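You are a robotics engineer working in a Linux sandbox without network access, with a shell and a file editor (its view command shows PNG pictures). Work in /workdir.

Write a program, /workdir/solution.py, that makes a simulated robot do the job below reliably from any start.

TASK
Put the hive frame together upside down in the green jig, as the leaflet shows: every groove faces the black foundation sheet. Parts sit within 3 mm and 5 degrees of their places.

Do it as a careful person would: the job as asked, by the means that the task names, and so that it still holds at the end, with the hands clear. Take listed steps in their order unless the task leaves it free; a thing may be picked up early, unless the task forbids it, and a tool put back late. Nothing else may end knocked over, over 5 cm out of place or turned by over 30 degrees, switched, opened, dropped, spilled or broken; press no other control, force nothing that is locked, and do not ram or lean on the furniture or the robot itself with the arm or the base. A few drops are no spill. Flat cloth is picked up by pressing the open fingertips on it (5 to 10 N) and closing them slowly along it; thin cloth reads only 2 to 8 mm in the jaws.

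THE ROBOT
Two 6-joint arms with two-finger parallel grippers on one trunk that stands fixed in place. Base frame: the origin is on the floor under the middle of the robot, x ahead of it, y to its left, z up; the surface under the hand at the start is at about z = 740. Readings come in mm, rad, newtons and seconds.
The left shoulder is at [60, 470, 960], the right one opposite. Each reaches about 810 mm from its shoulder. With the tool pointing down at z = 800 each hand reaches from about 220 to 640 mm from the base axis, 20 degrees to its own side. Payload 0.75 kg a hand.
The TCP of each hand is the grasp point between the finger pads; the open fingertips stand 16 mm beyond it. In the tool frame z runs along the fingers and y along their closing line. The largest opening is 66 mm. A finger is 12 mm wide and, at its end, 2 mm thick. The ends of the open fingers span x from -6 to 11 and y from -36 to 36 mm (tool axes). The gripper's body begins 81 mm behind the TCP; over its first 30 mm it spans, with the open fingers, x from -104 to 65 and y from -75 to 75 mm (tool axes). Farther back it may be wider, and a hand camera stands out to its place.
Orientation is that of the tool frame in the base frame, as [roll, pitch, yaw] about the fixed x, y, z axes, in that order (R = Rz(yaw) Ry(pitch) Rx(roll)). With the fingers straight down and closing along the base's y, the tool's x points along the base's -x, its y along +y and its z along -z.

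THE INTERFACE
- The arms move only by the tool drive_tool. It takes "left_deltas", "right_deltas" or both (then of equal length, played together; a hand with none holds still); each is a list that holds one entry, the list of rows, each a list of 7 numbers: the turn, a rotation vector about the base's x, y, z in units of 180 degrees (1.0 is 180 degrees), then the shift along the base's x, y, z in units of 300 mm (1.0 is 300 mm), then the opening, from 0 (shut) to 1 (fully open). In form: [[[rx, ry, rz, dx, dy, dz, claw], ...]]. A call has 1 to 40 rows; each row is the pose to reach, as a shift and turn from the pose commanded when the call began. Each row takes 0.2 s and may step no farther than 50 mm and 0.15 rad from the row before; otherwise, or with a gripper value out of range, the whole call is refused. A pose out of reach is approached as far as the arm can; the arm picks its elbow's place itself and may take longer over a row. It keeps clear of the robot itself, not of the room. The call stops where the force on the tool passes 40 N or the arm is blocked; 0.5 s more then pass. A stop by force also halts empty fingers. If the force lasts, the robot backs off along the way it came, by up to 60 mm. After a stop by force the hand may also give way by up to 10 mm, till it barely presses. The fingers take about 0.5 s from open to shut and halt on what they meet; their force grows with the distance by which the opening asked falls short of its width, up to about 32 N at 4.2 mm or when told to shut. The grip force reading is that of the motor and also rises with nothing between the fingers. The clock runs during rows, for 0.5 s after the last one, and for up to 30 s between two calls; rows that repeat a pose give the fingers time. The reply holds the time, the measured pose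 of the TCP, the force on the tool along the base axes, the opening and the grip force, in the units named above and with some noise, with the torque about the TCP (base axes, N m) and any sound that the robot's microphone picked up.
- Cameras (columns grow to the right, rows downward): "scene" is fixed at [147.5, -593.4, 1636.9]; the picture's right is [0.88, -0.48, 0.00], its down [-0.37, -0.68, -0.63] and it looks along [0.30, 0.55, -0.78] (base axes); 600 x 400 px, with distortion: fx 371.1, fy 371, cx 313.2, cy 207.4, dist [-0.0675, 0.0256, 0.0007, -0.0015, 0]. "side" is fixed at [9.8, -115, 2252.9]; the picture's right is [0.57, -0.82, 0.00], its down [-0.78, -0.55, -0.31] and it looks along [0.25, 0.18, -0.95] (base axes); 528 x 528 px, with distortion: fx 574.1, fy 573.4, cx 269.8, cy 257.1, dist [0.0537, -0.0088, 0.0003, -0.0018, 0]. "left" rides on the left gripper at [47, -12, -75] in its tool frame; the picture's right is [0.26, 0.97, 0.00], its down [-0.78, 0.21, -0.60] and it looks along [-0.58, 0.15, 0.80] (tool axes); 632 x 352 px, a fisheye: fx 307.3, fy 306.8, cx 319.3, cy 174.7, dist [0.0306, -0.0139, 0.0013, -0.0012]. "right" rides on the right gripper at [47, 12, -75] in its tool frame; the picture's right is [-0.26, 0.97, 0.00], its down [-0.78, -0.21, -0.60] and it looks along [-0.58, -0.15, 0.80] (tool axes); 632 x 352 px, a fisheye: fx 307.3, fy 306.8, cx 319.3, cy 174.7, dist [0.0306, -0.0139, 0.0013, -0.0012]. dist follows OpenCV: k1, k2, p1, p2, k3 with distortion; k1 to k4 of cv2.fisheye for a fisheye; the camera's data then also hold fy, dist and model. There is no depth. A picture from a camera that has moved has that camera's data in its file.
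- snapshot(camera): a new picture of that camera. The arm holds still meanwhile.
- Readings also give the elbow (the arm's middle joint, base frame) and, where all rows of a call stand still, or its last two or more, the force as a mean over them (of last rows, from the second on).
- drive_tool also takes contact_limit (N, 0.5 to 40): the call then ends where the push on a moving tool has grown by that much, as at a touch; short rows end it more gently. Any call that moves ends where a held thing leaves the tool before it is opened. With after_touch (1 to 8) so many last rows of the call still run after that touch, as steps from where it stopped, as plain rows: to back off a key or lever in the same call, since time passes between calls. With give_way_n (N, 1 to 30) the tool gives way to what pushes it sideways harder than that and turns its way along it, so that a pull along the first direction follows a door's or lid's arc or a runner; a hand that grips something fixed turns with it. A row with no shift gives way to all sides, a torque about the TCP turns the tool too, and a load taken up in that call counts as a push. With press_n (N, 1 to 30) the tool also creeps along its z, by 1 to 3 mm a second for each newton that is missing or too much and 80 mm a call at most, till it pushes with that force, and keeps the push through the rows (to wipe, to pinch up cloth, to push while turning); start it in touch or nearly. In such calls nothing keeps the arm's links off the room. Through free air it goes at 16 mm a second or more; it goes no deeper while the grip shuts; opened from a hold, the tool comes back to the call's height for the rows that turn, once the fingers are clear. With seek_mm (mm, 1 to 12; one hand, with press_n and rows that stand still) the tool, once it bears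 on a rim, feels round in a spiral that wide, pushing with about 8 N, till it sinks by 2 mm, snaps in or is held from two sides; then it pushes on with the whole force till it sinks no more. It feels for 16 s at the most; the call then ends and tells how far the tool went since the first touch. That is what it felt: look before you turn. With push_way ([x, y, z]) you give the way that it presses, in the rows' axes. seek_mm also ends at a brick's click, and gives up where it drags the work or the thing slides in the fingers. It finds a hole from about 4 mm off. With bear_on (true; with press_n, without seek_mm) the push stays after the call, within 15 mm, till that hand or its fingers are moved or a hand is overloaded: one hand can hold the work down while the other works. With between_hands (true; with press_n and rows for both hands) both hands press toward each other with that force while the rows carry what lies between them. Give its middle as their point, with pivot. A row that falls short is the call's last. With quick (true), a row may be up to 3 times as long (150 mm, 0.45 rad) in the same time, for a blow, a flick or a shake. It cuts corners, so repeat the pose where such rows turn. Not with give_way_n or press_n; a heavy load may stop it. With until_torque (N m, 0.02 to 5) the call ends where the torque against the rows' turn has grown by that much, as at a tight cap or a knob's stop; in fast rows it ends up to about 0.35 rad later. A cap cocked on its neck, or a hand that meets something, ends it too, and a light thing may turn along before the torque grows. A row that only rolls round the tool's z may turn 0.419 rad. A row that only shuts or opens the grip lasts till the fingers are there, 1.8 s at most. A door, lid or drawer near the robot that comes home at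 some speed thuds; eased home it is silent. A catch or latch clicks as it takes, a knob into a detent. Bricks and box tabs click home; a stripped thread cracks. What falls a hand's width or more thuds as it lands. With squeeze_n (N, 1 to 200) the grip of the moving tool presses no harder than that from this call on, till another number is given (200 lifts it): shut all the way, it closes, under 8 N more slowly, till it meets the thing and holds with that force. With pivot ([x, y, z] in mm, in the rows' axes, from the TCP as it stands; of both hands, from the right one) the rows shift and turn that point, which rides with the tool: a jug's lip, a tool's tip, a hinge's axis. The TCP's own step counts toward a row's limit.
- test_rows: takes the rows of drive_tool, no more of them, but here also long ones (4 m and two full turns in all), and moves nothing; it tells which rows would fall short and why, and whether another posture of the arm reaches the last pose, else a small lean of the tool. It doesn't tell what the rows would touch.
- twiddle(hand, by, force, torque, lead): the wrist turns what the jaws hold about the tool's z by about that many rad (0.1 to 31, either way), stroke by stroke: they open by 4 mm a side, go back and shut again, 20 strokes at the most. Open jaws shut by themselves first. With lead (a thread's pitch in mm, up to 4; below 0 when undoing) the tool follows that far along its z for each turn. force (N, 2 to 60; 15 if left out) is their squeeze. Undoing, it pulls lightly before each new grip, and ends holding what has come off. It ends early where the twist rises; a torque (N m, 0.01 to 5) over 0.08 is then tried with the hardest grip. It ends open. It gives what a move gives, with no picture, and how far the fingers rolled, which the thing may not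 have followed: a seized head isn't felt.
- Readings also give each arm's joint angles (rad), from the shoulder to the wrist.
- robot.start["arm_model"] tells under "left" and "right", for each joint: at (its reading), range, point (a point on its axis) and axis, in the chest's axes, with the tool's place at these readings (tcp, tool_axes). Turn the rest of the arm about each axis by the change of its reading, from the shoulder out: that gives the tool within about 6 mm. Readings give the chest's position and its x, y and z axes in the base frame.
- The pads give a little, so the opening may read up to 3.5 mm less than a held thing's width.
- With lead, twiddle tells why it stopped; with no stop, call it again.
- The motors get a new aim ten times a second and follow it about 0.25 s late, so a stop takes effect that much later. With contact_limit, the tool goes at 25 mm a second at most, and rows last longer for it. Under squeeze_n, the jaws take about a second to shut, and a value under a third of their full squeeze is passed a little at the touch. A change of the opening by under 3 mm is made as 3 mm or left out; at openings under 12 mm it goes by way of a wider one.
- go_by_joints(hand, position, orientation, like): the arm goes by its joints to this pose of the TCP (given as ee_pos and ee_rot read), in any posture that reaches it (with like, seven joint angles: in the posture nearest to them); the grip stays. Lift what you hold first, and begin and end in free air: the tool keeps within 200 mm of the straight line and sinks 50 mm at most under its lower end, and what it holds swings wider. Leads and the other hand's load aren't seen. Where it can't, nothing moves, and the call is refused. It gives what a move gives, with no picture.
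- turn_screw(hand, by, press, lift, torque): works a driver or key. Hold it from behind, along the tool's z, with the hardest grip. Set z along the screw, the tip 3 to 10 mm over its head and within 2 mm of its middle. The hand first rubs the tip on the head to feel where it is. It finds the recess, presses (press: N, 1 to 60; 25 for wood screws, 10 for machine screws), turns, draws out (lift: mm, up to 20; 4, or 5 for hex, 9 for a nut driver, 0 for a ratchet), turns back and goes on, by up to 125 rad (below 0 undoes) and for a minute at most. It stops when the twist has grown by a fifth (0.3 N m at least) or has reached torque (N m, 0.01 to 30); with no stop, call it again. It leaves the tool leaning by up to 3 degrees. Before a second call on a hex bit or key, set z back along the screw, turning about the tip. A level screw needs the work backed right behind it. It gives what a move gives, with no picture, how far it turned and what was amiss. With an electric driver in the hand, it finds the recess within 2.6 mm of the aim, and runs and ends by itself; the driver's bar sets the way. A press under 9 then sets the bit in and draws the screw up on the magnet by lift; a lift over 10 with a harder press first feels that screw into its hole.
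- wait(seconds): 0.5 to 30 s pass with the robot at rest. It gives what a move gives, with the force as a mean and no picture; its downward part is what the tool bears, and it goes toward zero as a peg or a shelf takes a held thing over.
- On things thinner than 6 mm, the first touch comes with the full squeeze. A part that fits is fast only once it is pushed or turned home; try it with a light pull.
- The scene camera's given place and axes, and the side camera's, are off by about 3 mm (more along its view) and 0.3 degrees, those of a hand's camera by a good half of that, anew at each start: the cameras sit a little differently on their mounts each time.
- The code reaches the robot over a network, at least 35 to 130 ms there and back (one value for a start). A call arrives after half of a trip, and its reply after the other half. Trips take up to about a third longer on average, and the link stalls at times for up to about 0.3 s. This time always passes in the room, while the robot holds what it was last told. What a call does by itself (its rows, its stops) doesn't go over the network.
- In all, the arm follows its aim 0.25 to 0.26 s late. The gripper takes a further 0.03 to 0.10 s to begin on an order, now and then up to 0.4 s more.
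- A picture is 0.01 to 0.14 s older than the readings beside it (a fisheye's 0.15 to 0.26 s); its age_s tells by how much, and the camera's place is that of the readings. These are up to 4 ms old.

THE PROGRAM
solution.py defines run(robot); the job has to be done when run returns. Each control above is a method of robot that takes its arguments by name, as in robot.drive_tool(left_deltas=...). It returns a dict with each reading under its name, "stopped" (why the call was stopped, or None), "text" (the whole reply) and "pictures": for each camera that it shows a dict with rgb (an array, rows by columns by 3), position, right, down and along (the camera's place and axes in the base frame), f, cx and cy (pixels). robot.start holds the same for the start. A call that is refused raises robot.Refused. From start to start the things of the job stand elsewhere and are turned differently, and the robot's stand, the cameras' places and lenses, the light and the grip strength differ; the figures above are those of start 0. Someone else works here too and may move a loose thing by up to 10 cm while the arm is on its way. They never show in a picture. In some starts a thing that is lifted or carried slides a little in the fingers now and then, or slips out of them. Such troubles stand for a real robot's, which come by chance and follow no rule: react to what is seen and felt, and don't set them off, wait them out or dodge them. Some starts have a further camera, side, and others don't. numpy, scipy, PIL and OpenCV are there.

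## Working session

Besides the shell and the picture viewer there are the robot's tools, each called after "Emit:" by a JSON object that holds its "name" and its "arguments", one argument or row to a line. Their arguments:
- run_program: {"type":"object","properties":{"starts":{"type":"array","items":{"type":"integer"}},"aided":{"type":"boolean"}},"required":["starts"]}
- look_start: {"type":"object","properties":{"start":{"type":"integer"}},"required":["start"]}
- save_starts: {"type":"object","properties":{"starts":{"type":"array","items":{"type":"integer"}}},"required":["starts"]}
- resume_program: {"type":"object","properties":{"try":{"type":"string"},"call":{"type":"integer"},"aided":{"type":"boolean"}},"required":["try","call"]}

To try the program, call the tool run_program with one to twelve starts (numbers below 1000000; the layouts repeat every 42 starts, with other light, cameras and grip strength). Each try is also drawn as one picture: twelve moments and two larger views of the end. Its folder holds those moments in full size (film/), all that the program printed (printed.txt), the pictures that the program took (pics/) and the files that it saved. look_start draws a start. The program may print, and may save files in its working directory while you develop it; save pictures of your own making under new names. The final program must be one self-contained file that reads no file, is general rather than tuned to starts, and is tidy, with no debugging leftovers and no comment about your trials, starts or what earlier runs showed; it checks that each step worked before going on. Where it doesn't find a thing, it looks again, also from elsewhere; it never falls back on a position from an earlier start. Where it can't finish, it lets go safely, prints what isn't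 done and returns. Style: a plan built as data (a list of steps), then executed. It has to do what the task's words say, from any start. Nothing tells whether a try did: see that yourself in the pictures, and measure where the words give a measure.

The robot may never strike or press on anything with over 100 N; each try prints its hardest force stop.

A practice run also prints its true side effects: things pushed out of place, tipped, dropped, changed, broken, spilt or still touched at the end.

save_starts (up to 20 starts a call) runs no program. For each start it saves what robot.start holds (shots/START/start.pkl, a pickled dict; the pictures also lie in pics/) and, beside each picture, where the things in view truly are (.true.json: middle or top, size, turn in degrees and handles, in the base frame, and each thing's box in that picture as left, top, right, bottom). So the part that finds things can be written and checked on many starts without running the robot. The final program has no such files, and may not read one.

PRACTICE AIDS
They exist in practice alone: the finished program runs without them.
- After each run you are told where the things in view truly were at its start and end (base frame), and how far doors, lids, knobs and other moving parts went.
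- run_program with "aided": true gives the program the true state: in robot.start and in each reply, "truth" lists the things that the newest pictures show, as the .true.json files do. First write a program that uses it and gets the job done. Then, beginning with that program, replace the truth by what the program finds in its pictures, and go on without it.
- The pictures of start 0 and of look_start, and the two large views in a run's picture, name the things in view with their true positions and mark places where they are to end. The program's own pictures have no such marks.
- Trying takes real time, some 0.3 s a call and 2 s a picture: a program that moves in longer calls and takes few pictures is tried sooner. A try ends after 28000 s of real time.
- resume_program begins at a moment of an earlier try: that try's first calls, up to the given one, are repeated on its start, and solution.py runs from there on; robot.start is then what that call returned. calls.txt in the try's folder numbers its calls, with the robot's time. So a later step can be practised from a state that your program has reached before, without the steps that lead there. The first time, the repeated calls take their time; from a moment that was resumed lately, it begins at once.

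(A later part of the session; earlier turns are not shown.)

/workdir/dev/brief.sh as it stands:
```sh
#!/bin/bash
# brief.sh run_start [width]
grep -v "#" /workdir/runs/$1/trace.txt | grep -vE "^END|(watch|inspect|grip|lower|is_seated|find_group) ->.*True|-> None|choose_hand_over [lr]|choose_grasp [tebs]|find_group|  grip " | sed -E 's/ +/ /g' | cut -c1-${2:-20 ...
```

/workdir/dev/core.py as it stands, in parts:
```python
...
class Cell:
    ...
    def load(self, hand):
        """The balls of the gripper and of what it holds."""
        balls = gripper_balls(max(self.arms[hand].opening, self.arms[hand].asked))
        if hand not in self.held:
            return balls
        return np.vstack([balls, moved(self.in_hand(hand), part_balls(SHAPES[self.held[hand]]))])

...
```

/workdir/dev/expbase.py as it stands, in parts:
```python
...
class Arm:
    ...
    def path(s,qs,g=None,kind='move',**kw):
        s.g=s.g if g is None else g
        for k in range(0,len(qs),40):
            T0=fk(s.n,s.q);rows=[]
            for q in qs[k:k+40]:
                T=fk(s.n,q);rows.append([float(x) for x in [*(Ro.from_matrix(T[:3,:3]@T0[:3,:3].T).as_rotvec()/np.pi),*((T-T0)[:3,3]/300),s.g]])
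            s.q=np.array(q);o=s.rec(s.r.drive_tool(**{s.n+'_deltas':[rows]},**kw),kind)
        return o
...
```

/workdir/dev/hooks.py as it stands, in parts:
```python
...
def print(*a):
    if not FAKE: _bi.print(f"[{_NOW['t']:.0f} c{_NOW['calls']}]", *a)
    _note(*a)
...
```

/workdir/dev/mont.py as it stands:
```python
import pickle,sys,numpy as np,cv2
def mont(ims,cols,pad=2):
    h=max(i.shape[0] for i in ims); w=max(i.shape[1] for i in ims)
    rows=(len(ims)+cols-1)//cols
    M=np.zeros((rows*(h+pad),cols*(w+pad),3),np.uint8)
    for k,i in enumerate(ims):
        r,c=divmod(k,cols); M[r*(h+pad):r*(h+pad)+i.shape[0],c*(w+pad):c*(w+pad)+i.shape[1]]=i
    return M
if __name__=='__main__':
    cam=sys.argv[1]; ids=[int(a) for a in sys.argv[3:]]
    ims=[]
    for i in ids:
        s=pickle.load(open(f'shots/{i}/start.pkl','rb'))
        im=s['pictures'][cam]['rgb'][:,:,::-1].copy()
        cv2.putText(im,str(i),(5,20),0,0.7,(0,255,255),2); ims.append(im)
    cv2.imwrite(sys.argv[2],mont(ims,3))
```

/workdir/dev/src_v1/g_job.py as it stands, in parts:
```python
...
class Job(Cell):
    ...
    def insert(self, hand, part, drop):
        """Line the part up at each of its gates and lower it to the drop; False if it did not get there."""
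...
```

```bash
cd /workdir; dev/brief.sh 039_start637 260 | grep -B10 -A8 "missed"; echo ======; dev/brief.sh 039_start638 260 | grep -B14 -A8 "not in its seat"
```

```text
[ 372.0 c158] let_go left 9.6
[ 376.2 c161] watch right end bar A 0.5 3
[ 389.6 c167] seated? end bar A True [ 0.6 -0. 0.5] 0.4 deg
[ 389.6 c167] locate end bar B
[ 389.6 c167] inspect left end bar B
[ 397.7 c170] choose_grasp -> (left, G(p=[ 2. -0. 123.] z=[-0.9 0. -0.5] x=[-0.5 0. 0.9] w=9.6 c=0.08)) (2.1s cpu)
[ 397.7 c170] close_in left end bar B G(p=[ 2. -0. 123.] z=[-0.9 0. -0.5] x=[-0.5 0. 0.9] w=9.6 c=0.08) 0.0
[ 397.7 c170] park right
[ 436.6 c185] creep left False q3 1.27 turn [-0.2 -2.3 -0.3] (-6.6 -37.9 22) (-5.8 -33.0 19) (-4.4 -28.1 17) (-4.0 -23.9 15) (-2.6 -22.8 14) (-2.6 -22.3 13) (-2.9 -21.8 12) (-3.4 -21.7 12) (-3.9 -21.4 12) (-3.8 -21.3 12) (-3.7 -21.2 12)
[ 436.6 c185] let_go left 9.6
Trying to stand the right end bar on it: the left hand missed the end bar B.
[ 438.9 c186] locate end bar B
[ 438.9 c186] inspect left end bar B
[ 446.0 c189] choose_grasp -> (left, G(p=[ 2. -0. 123.] z=[-0.9 0. -0.5] x=[ 0.5 0. -0.9] w=9.6 c=0.08)) (2.1s cpu)
[ 446.0 c189] close_in left end bar B G(p=[ 2. -0. 123.] z=[-0.9 0. -0.5] x=[ 0.5 0. -0.9] w=9.6 c=0.08) 0.0
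[ 476.1 c202] creep left True q3 1.31 turn [0.1 0.3 0. ] (-6.7 -38.4 22) (-5.2 -33.1 19) (-4.6 -28.0 17) (-3.9 -23.4 14) (-2.7 -17.8 11) (-1.5 -12.6 9) (-1.6 -7.7 3) (-0.4 -2.8 1) (-0.8 -0.3 -0)
[ 480.0 c205] lift_clear left end bar B
[ 480.0 c205] inspect right end bar B
[ 491.7 c208] put left end bar B Way(c=0.13 s=0 roll=0.00 drop=0)
======
[ 236.5 c98] put left end bar A Way(c=0.01 s=0 roll=0.00 drop=0)
[ 236.5 c98] park right
[ 254.6 c102] watch right end bar A 0.5 4
[ 275.7 c108] lower left end bar A Way(c=0.00 s=0 roll=0.00 drop=0)
[ 285.0 c112] creep left True q3 1.60 turn [ 0. -0.2 -0. ] (-0.9 -2.0 15) (1.4 1.3 10) (-0.6 -0.9 4) (0.5 0.3 -1)
[ 306.8 c125] creep left True q3 1.60 turn [-0.1 -0.1 0.2] (0.1 -1.2 58) (0.3 0.9 54) (0.5 -0.0 47) (0.2 0.5 41) (-0.0 0.4 36) (-0.2 0.2 29) (-0.7 0.8 22) (-0.6 0.1 16) (1.1 0.0 10) (1.1 0.4 5) (-0.4 0.3 1)
[ 306.8 c126] watch right end bar A 1.0 2
[ 312.1 c129] height end bar A
[ 312.1 c129] height -> 0.2 (0.0s cpu)
[ 312.1 c129] height end bar A
[ 312.1 c129] height -> 0.2 (0.0s cpu)
[ 312.1 c129] let_go left 9.7
[ 316.3 c132] watch right end bar A 0.5 3
[ 330.5 c138] seated? end bar A False [-0.8 -0.2 2.4] 1.4 deg
Trying to stand the left end bar on it: the end bar A is not in its seat.
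[ 330.5 c138] locate end bar A
[ 330.5 c138] inspect left end bar A
[ 338.4 c141] seated? end bar A True [-0.8 -0.1 2.2] 1.0 deg
[ 338.4 c141] seated? end bar A True [-0.8 -0.1 2.2] 1.0 deg
[ 338.4 c141] locate end bar B
[ 338.4 c141] inspect left end bar B
[ 344.9 c143] choose_grasp -> (left, G(p=[ -2. -0. 139.] z=[ 0.9 0. -0.5] x=[0.5 0. 0.9] w=9.6 c=0.14)) (2.2s cpu)
[ 344.9 c143] close_in left end bar B G(p=[ -2. -0. 139.] z=[ 0.9 0. -0.5] x=[0.5 0. 0.9] w=9.6 c=0.14) 0.0
```

```bash
cd /workdir; grep -n "" runs/039_start636/trace.txt | sed -n '/c307\].*let_go/,/c339\] choose_grasp/p' | grep -v "jig: \|top bar: " | cut -c1-200; grep -n "" runs/039_start637/trace.txt | sed -n '/c167\] locate/,/c202\]/p' | grep -v "jig: \|top bar: " | cut -c1-200
```

```text
351:[ 721.1 c307]   let_go left 2.8
353:[ 725.3 c310]     #82 left end bar A: True n39 m0.89 f1.00 s0 moved [-0.4 -0.3  0. ] g12.0
354:[ 725.3 c310]     #82 left end bar B: True n114 m0.72 f0.76 s1 moved [-0.2  0.   0.1] g14.8
355:[ 725.3 c310]     #82 left sheet: None n45 m0.24 f0.88 s1 moved [0. 0. 0.] g1.0
356:[ 725.3 c310]   watch right sheet 0.5 3
359:[ 734.6 c312]       #83 right end bar A: True n132 m0.97 f1.00 s2 moved [ 0.1 -0.4 -0.2] g12.0
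360:[ 734.6 c312]       #83 right end bar B: True n101 m0.90 f1.00 s1 moved [0.  0.3 0.2] g14.8
361:[ 734.6 c312]       #83 right sheet: None n50 m0.00 f0.10 s0 moved [0. 0. 0.] g1.0
364:[ 744.0 c314]       #84 right end bar A: True n114 m0.59 f0.68 s1 | n65 m0.87 f0.99 s0 moved [-0.   0.5  0.6] g12.0
365:[ 744.0 c314]       #84 right end bar B: True n74 m0.96 f1.00 s1 moved [ 0.1  0.2 -0.1] g14.8
366:[ 744.0 c314]       #84 right sheet: True n129 m0.71 f0.96 s0 | n92 m0.79 f0.92 s7 moved [ 0.9 -5.2 -0.8] g1.0
369:[ 749.2 c316]       #85 right end bar A: True n83 m0.93 f1.00 s0 moved [ 0.2 -0.1  0.2] g12.0
370:[ 749.2 c316]       #85 right end bar B: True n99 m0.89 f0.99 s1 moved [ 0.1  0.  -0.1] g14.8
371:[ 749.2 c316]       #85 right sheet: None n81 m0.42 f0.86 s1 moved [0. 0. 0.] g1.0
372:[ 749.2 c316]     watch -> True (4.0s cpu)
373:[ 749.2 c316] seated? sheet False [ 4.4  2.2 -0.4] 6.2 deg
374:Trying to slide in the sheet: the sheet is not in its seat.
375:[ 749.2 c316] locate sheet
376:[ 749.2 c316]   inspect right sheet
379:[ 753.5 c318]       #86 right end bar A: True n52 m0.87 f0.93 s1 moved [ 0.6  0.7 -0.2] g12.0
380:[ 753.5 c318]       #86 right end bar B: True n78 m0.82 f0.90 s1 moved [ 0.2  0.1 -0.1] g14.8
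381:[ 753.5 c318]       #86 right sheet: False n98 m0.15 f0.56 s1 moved [0. 0. 0.] g1.0
382:[ 753.5 c318]     inspect -> False (0.6s cpu)
383:[ 753.5 c318]   rediscover sheet
384:[ 753.5 c318]     back_off left
385:[ 757.6 c319]     park left
389:[ 775.9 c328]     find_group rack list
390:[ 775.9 c328]       find_group -> False (1.2s cpu)
391:[ 775.9 c328]     confirm sheet T[539.6 -21.1 767.1] list
394:[ 794.5 c332]       inspect right sheet
397:[ 800.2 c334]           #94 right end bar A: True n142 m0.83 f1.00 s1 moved [-0.   0.   0.2] g12.0
398:[ 800.2 c334]           #94 right end bar B: True n51 m0.91 f1.00 s0 moved [-0.  0.  0.] g14.8
399:[ 800.2 c334]           #94 right sheet: None n161 m0.54 f0.60 s0 moved [0. 0. 0.] g0.0
402:[ 804.8 c336]           #95 right end bar A: True n105 m0.94 f1.00 s0 moved [-0.   0.1  0. ] g12.0
403:[ 804.8 c336]           #95 right end bar B: True n115 m0.95 f1.00 s1 moved [ 0.  -0.1 -0.1] g14.8
404:[ 804.8 c336]           #95 right sheet: True n94 m0.93 f0.97 s0 moved [ 0.3 -0.1 -1.5] g0.0
407:[ 814.7 c339]           #96 right end bar A: True n46 m0.34 f0.43 s0 | n14 m0.81 f1.00 s0 moved [-0.3 -0.1  0.1] g12.0
408:[ 814.7 c339]           #96 right end bar B: True n85 m0.82 f0.90 s0 moved [-0.  0. -0.] g14.8
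409:[ 814.7 c339]           #96 right sheet: True n59 m0.36 f1.00 s4 | n74 m0.95 f0.95 s1 moved [ 3.1  0.  -1.1] g0.0
410:[ 814.7 c339]         inspect -> True (1.9s cpu)
411:[ 814.7 c339]       confirm -> True (2.4s cpu)
412:[ 814.7 c339] seated? sheet False [ 2.5 -1.7  0.4] 0.2 deg
413:[ 814.7 c339] choose_grasp sheet
187:[ 389.6 c167] locate end bar B
188:[ 389.6 c167]   inspect left end bar B
190:[ 397.7 c170]       #51 left end bar B: True n123 m0.55 f0.99 s2 | n125 m0.79 f0.89 s2 moved [-2.4  1.4  0.3] g3.0
191:[ 397.7 c170]       #51 left rack: True n153 m0.70 f0.97 s1 | n154 m0.71 f0.97 s1 | n154 m0.77 f0.98 s1 moved [-2.1  1.1  0.2] g1.0
192:[ 397.7 c170]       #51 left sheet: True n99 m0.98 f1.00 s1 moved [-0.5 -0.1  0.1] g1.0
193:[ 397.7 c170]     inspect -> True (0.9s cpu)
194:[ 397.7 c170] choose_grasp end bar B
195:[ 397.7 c170]   choose_grasp -> (left, G(p=[  2.  -0. 123.] z=[-0.9  0.  -0.5] x=[-0.5  0.   0.9] w=9.6 c=0.08)) (2.1s cpu)
196:[ 397.7 c170] close_in left end bar B G(p=[  2.  -0. 123.] z=[-0.9  0.  -0.5] x=[-0.5  0.   0.9] w=9.6 c=0.08) 0.0
197:[ 397.7 c170]   park right
200:[ 412.4 c173]     #52 left end bar B: True n136 m0.88 f0.94 s2 moved [-0.8  0.1 -0.2] g3.0
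201:[ 412.4 c173]     #52 left rack: True n190 m0.74 f0.97 s2 moved [-0.6  0.1  0.3] g1.0
202:[ 412.4 c173]     #52 left sheet: True n96 m0.98 f0.98 s2 moved [-0.3  0.2  0.4] g1.0
203:[ 436.6 c185]   creep left False q3 1.27 turn [-0.2 -2.3 -0.3] (-6.6 -37.9 22) (-5.8 -33.0 19) (-4.4 -28.1 17) (-4.0 -23.9 15) (-2.6 -22.8 14) (-2.6 -22.3 13) (-2.9 -21.8 12) (-3.4 -21.7 12) (-3.9
204:[ 436.6 c185]   let_go left 9.6
205:Trying to stand the right end bar on it: the left hand missed the end bar B.
206:[ 438.9 c186] locate end bar B
207:[ 438.9 c186]   inspect left end bar B
210:[ 446.0 c189]       #53 left end bar A: True n51 m0.74 f1.00 s0 moved [ 0.  -0.1 -0. ] g12.0
211:[ 446.0 c189]       #53 left end bar B: True n118 m0.83 f0.99 s1 moved [-0.1  0.1  0.1] g3.8
212:[ 446.0 c189]       #53 left rack: True n140 m0.76 f0.96 s2 moved [-0.  -0.6 -0.2] g1.0
213:[ 446.0 c189]       #53 left sheet: True n80 m0.67 f0.76 s1 moved [ 0.2 -0.3 -0. ] g1.0
214:[ 446.0 c189]     inspect -> True (0.6s cpu)
215:[ 446.0 c189] choose_grasp end bar B
216:[ 446.0 c189]   choose_grasp -> (left, G(p=[  2.  -0. 123.] z=[-0.9  0.  -0.5] x=[ 0.5  0.  -0.9] w=9.6 c=0.08)) (2.1s cpu)
217:[ 446.0 c189] close_in left end bar B G(p=[  2.  -0. 123.] z=[-0.9  0.  -0.5] x=[ 0.5  0.  -0.9] w=9.6 c=0.08) 0.0
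218:[ 458.3 c192]     #54 left end bar B: True n77 m0.93 f1.00 s1 moved [ 0.2  0.  -0.1] g3.8
219:[ 458.3 c192]     #54 left sheet: True n54 m1.00 f1.00 s0 moved [-0.  -0.   0.1] g1.0
220:[ 476.1 c202]   creep left True q3 1.31 turn [0.1 0.3 0. ] (-6.7 -38.4 22) (-5.2 -33.1 19) (-4.6 -28.0 17) (-3.9 -23.4 14) (-2.7 -17.8 11) (-1.5 -12.6 9) (-1.6 -7.7 3) (-0.4 -2.8 1) (-0.8 -0.3 -0)
```

```bash
cd /workdir; python3 dev/ov.py 39_636 a.png 1 3 83 84 85 86 95 96; python3 dev/ov.py 39_637 b.png 1 3 51 52 53; python3 - <<'E'
import pickle,sys
sys.path.insert(0,'dev')
from core import *
np.set_printoptions(precision=2,suppress=True,linewidth=200)
M=pickle.load(open('/workdir/runs/039_start637/mov.pkl','rb'))
last={}
for m in M:
    if 172<=m['call']<=187:
        r=m.get('read')
        if r: print(m['call'],r['left_ee_pos'],r['left_joint angles'],r['left_wrist_force'],r['left_moment'])
        tr=m.get('truth') or m.get('read',{}).get('truth')
        for t in tr or []:
            s=(t['name'],t['centre'],t.get('yaw'),t.get('tilt'))
            k=(t['name'],t['centre'][1]>250)
            if last.get(k)!=s: print('     ',s); last[k]=s
E
```

```text
172 [475.5, 274.0, 889.8] [0.735, 0.82, 0.0, 1.154, -0.754, 1.792, -0.859] [-10.3, 9.6, 2.1] [0.26, 0.04, 0.12]
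      ('frame top bar', [540.0, 80.0, 764.0], -90.0, 0)
      ('frame end bar', [541.0, 178.0, 834.0], 0.0, 0)
      ('frame end bar', [490.0, 312.0, 829.0], -99.0, 0)
      ('foundation sheet', [562.0, 351.0, 820.0], -99.0, 0)
      ('frame bottom bar', [567.0, -256.0, 765.0], -75.0, 0)
      ('frame parts rack', [528.0, 356.0, 761.0], -99.0, 0)
      ('hive frame leaflet', [772.0, 106.0, 873.0], -82.0, 0)
      ('queen cell cup', [510.0, -495.0, 769.0], -90.0, 0)
      ('bar rest', [538.0, -264.0, 750.0], -75.0, 0)
      ('queen cell cup', [510.0, -545.0, 769.0], -90.0, 0)
      ('queen cell cup', [570.0, -520.0, 769.0], -90.0, 0)
      ('queen cell cup', [510.0, -495.0, 769.0], -90.0, 0)
      ('queen cell cup', [510.0, -545.0, 769.0], -90.0, 0)
      ('queen cell cup', [570.0, -520.0, 769.0], -90.0, 0)
174 [475.6, 273.1, 888.8] [0.735, 0.824, 0.0, 1.148, -0.749, 1.792, -0.853] [-11.3, 10.0, 2.3] [-0.15, 0.0, -0.09]
      ('queen cell cup', [510.0, -495.0, 769.0], -90.0, 0)
      ('queen cell cup', [510.0, -545.0, 769.0], -90.0, 0)
      ('queen cell cup', [570.0, -520.0, 769.0], -90.0, 0)
175 [475.5, 278.9, 885.1] [0.726, 0.819, 0.0, 1.171, -0.747, 1.778, -0.843] [4.1, -4.6, -5.2] [-0.06, -0.13, -0.15]
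      ('queen cell cup', [510.0, -495.0, 769.0], -90.0, 0)
      ('queen cell cup', [510.0, -545.0, 769.0], -90.0, 0)
      ('queen cell cup', [570.0, -520.0, 769.0], -90.0, 0)
176 [476.1, 283.8, 882.9] [0.717, 0.815, 0.0, 1.189, -0.75, 1.768, -0.841] [13.7, -12.5, -5.0] [0.08, 0.2, 0.2]
      ('queen cell cup', [510.0, -495.0, 769.0], -90.0, 0)
      ('queen cell cup', [510.0, -545.0, 769.0], -90.0, 0)
      ('queen cell cup', [570.0, -520.0, 769.0], -90.0, 0)
177 [477.4, 288.7, 880.4] [0.709, 0.81, 0.0, 1.206, -0.752, 1.752, -0.836] [11.1, -10.6, -4.2] [0.09, 0.19, 0.24]
      ('queen cell cup', [510.0, -495.0, 769.0], -90.0, 0)
      ('queen cell cup', [510.0, -545.0, 769.0], -90.0, 0)
      ('queen cell cup', [570.0, -520.0, 769.0], -90.0, 0)
178 [477.6, 293.0, 878.8] [0.703, 0.803, 0.0, 1.227, -0.756, 1.737, -0.829] [11.9, -10.4, -4.1] [0.06, 0.16, 0.22]
      ('frame end bar', [541.0, 179.0, 835.0], 0.0, 1)
      ('queen cell cup', [510.0, -495.0, 769.0], -90.0, 0)
      ('queen cell cup', [510.0, -545.0, 769.0], -90.0, 0)
      ('queen cell cup', [570.0, -520.0, 769.0], -90.0, 0)
179 [478.9, 294.1, 877.1] [0.702, 0.799, 0.0, 1.239, -0.763, 1.719, -0.806] [10.3, -10.2, 2.4] [-0.32, -0.1, 0.07]
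      ('queen cell cup', [510.0, -495.0, 769.0], -90.0, 0)
      ('queen cell cup', [510.0, -545.0, 769.0], -90.0, 0)
      ('queen cell cup', [570.0, -520.0, 769.0], -90.0, 0)
180 [478.8, 294.7, 876.5] [0.703, 0.792, 0.0, 1.251, -0.764, 1.709, -0.798] [10.2, -11.3, 2.1] [-0.34, -0.11, 0.13]
      ('frame end bar', [541.0, 179.0, 835.0], 0.0, 2)
      ('queen cell cup', [510.0, -495.0, 769.0], -90.0, 0)
      ('queen cell cup', [510.0, -545.0, 769.0], -90.0, 0)
      ('queen cell cup', [570.0, -520.0, 769.0], -90.0, 0)
181 [478.4, 295.2, 875.5] [0.703, 0.791, 0.0, 1.262, -0.768, 1.7, -0.784] [10.6, -12.1, 5.1] [-0.54, -0.22, 0.13]
      ('frame end bar', [541.0, 180.0, 835.0], 0.0, 2)
      ('queen cell cup', [510.0, -495.0, 769.0], -90.0, 0)
      ('queen cell cup', [510.0, -545.0, 769.0], -90.0, 0)
      ('queen cell cup', [570.0, -520.0, 769.0], -90.0, 0)
182 [477.9, 295.3, 875.3] [0.705, 0.791, 0.0, 1.264, -0.768, 1.702, -0.777] [6.3, -7.7, 4.2] [-0.76, -0.5, -0.18]
      ('frame end bar', [540.0, 180.0, 835.0], 0.0, 2)
      ('queen cell cup', [510.0, -495.0, 769.0], -90.0, 0)
      ('queen cell cup', [510.0, -545.0, 769.0], -90.0, 0)
      ('queen cell cup', [570.0, -520.0, 769.0], -90.0, 0)
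183 [477.4, 295.7, 875.6] [0.705, 0.789, 0.0, 1.265, -0.768, 1.703, -0.775] [-0.6, -2.7, 4.9] [-0.91, -0.55, -0.25]
      ('queen cell cup', [510.0, -495.0, 769.0], -90.0, 0)
      ('queen cell cup', [510.0, -545.0, 769.0], -90.0, 0)
      ('queen cell cup', [570.0, -520.0, 769.0], -90.0, 0)
184 [477.5, 295.7, 875.7] [0.705, 0.789, 0.0, 1.265, -0.768, 1.703, -0.777] [1.4, -5.0, 4.1] [-0.68, -0.42, -0.09]
      ('frame end bar', [540.0, 179.0, 835.0], 0.0, 2)
      ('queen cell cup', [510.0, -495.0, 769.0], -90.0, 0)
      ('queen cell cup', [510.0, -545.0, 769.0], -90.0, 0)
      ('queen cell cup', [570.0, -520.0, 769.0], -90.0, 0)
185 [477.6, 295.8, 875.7] [0.705, 0.789, 0.0, 1.265, -0.768, 1.702, -0.78] [1.1, -4.5, 5.7] [-0.47, -0.38, -0.01]
      ('queen cell cup', [510.0, -495.0, 769.0], -90.0, 0)
      ('queen cell cup', [510.0, -545.0, 769.0], -90.0, 0)
      ('queen cell cup', [570.0, -520.0, 769.0], -90.0, 0)
186 [471.3, 252.3, 901.3] [0.775, 0.833, 0.0, 1.087, -0.756, 1.838, -0.841] [-9.9, 10.0, 1.5] [-0.08, -0.18, -0.19]
      ('frame end bar', [541.0, 178.0, 834.0], 0.0, 0)
      ('queen cell cup', [510.0, -495.0, 769.0], -90.0, 0)
      ('queen cell cup', [510.0, -545.0, 769.0], -90.0, 0)
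      ('queen cell cup', [570.0, -520.0, 769.0], -90.0, 0)
187 [471.2, 251.9, 901.2] [0.775, 0.833, 0.0, 1.087, -0.756, 1.838, -0.841] [-4.5, 5.7, 2.1] [-0.02, -0.05, -0.11]
      ('queen cell cup', [510.0, -495.0, 769.0], -90.0, 0)
      ('queen cell cup', [510.0, -545.0, 769.0], -90.0, 0)
      ('queen cell cup', [570.0, -520.0, 769.0], -90.0, 0)
```

View /workdir/view/a.png

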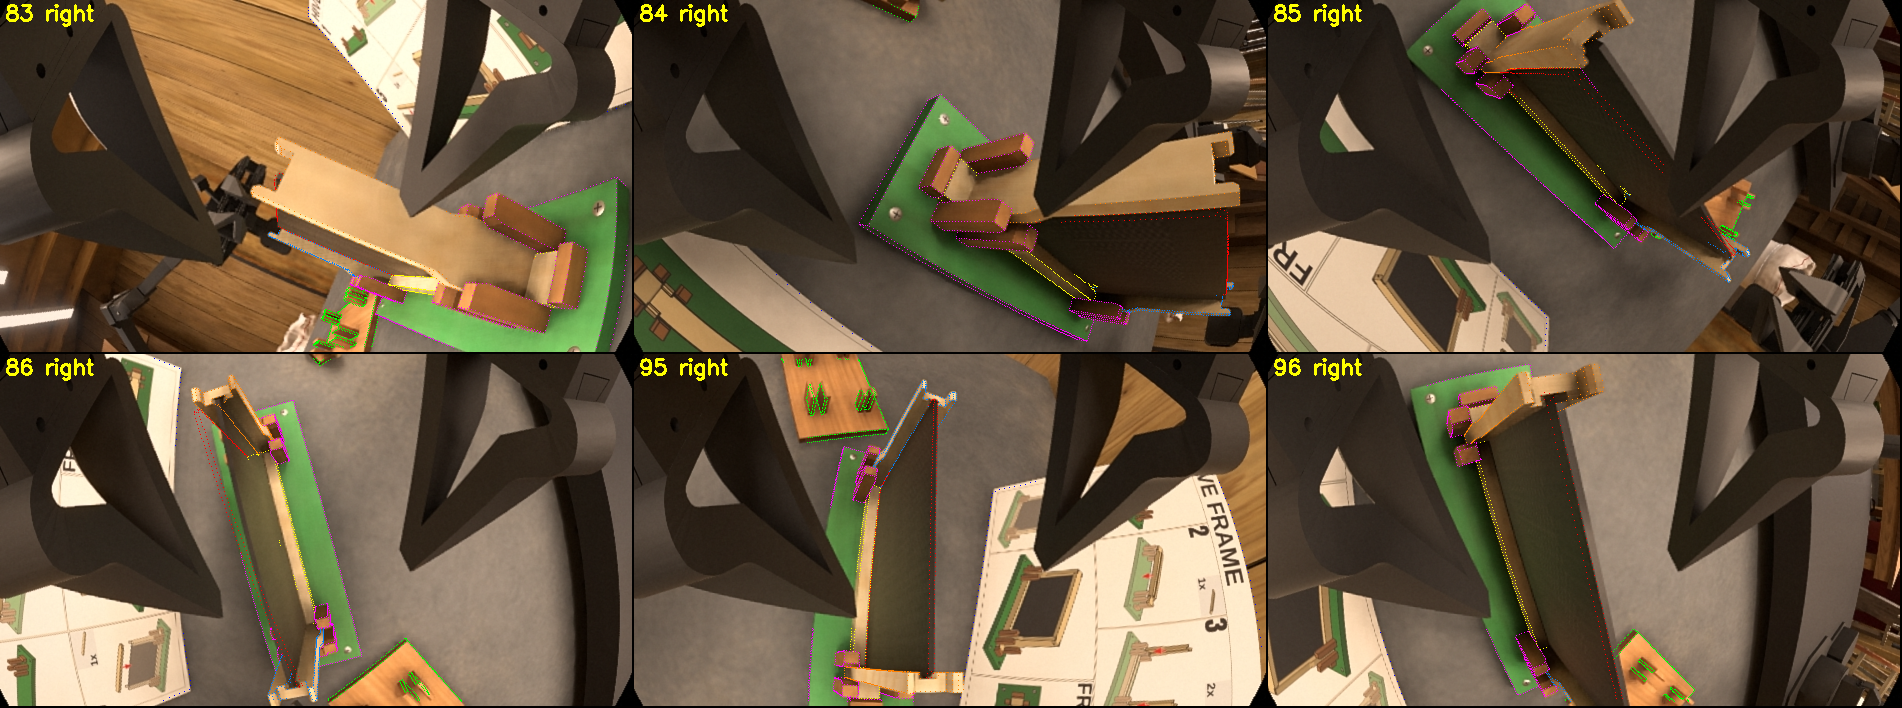

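View /workdir/view/b.png

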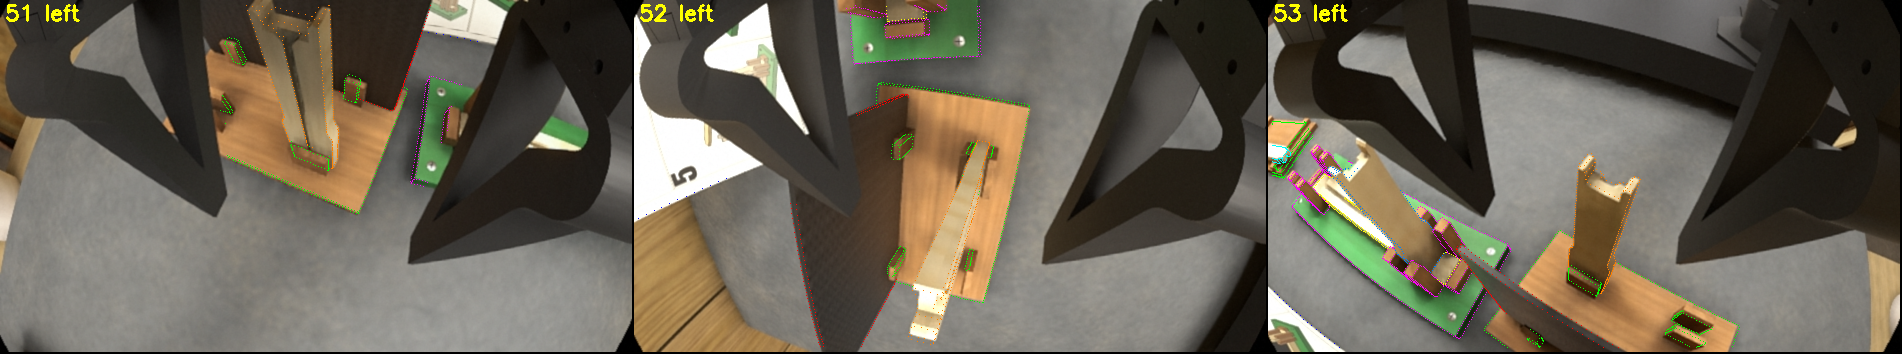

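```bash
cd /workdir; ls; ls src dev; wc -l src/*; cat build.sh
```

```text
build.sh
dev
pics
runs
shots
solution.py
src
start0
view
dev:
armfit.py
b1.pkl
b1.py
brief.sh
bundle.py
cmp.py
colstat.py
core.py
cs2.py
cs3.py
dropcfg.py
drops.py
dry.py
elbow_test.py
exp1.py
exp10.py
exp11.py
exp3.py
exp4.py
exp5.py
exp6.py
exp7.py
exp8.py
exp9.py
expbase.py
f1.py
f10.py
f2.py
f3.py
f4.py
f5.py
f6.py
f7.py
f8.py
f9.py
fake.py
fakemove.py
far.py
far2.py
ff.py
flip.py
force_roll.py
g1.py
g2.py
g3.py
gr.py
hooks.py
j1.py
j2.py
j3.py
j4.py
j5.py
j6.py
jigdist.py
jigs.pkl
jrows.pkl
k1.py
kin.py
lab.py
lab2.py
lab3.py
lag.py
lag2.py
lag3.py
lag4.py
land.py
last_exp_solution.py
leaf.py
lf.py
mask0.pkl
mem.py
misdrop.py
mk11.py
mkmask.py
models.py
mont.py
one_attempt.py
only_top.py
ov.py
p4.py
play.py
play2.py
plot.py
r1.py
r2.py
radial.py
reach.py
redis.py
refit.py
resid.py
servo.py
showlog.py
slid.py
solution_v7_clean.py
src_v1
src_v2
src_v3
src_v4
src_v5
src_v6
src_v7
src_v8
st1.py
st2.py
st3.py
st4.py
sub.py
summ.py
t.py
t2.py
vis.py
wh.py
why.py

src:
a_geometry.py
b_shapes.py
c_vision.py
d_belief.py
e_plan.py
f_robot.py
g_job.py
   246 src/a_geometry.py
   274 src/b_shapes.py
   430 src/c_vision.py
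   111 src/d_belief.py
   244 src/e_plan.py
   396 src/f_robot.py
   549 src/g_job.py
  2250 total
#!/bin/bash
# build.sh [dev files...]: solution.py from src (+ optional dev hooks)
cd /workdir; cat src/[a-g]_*.py > dev/core.py; cat dev/core.py "$@" > solution.py
```

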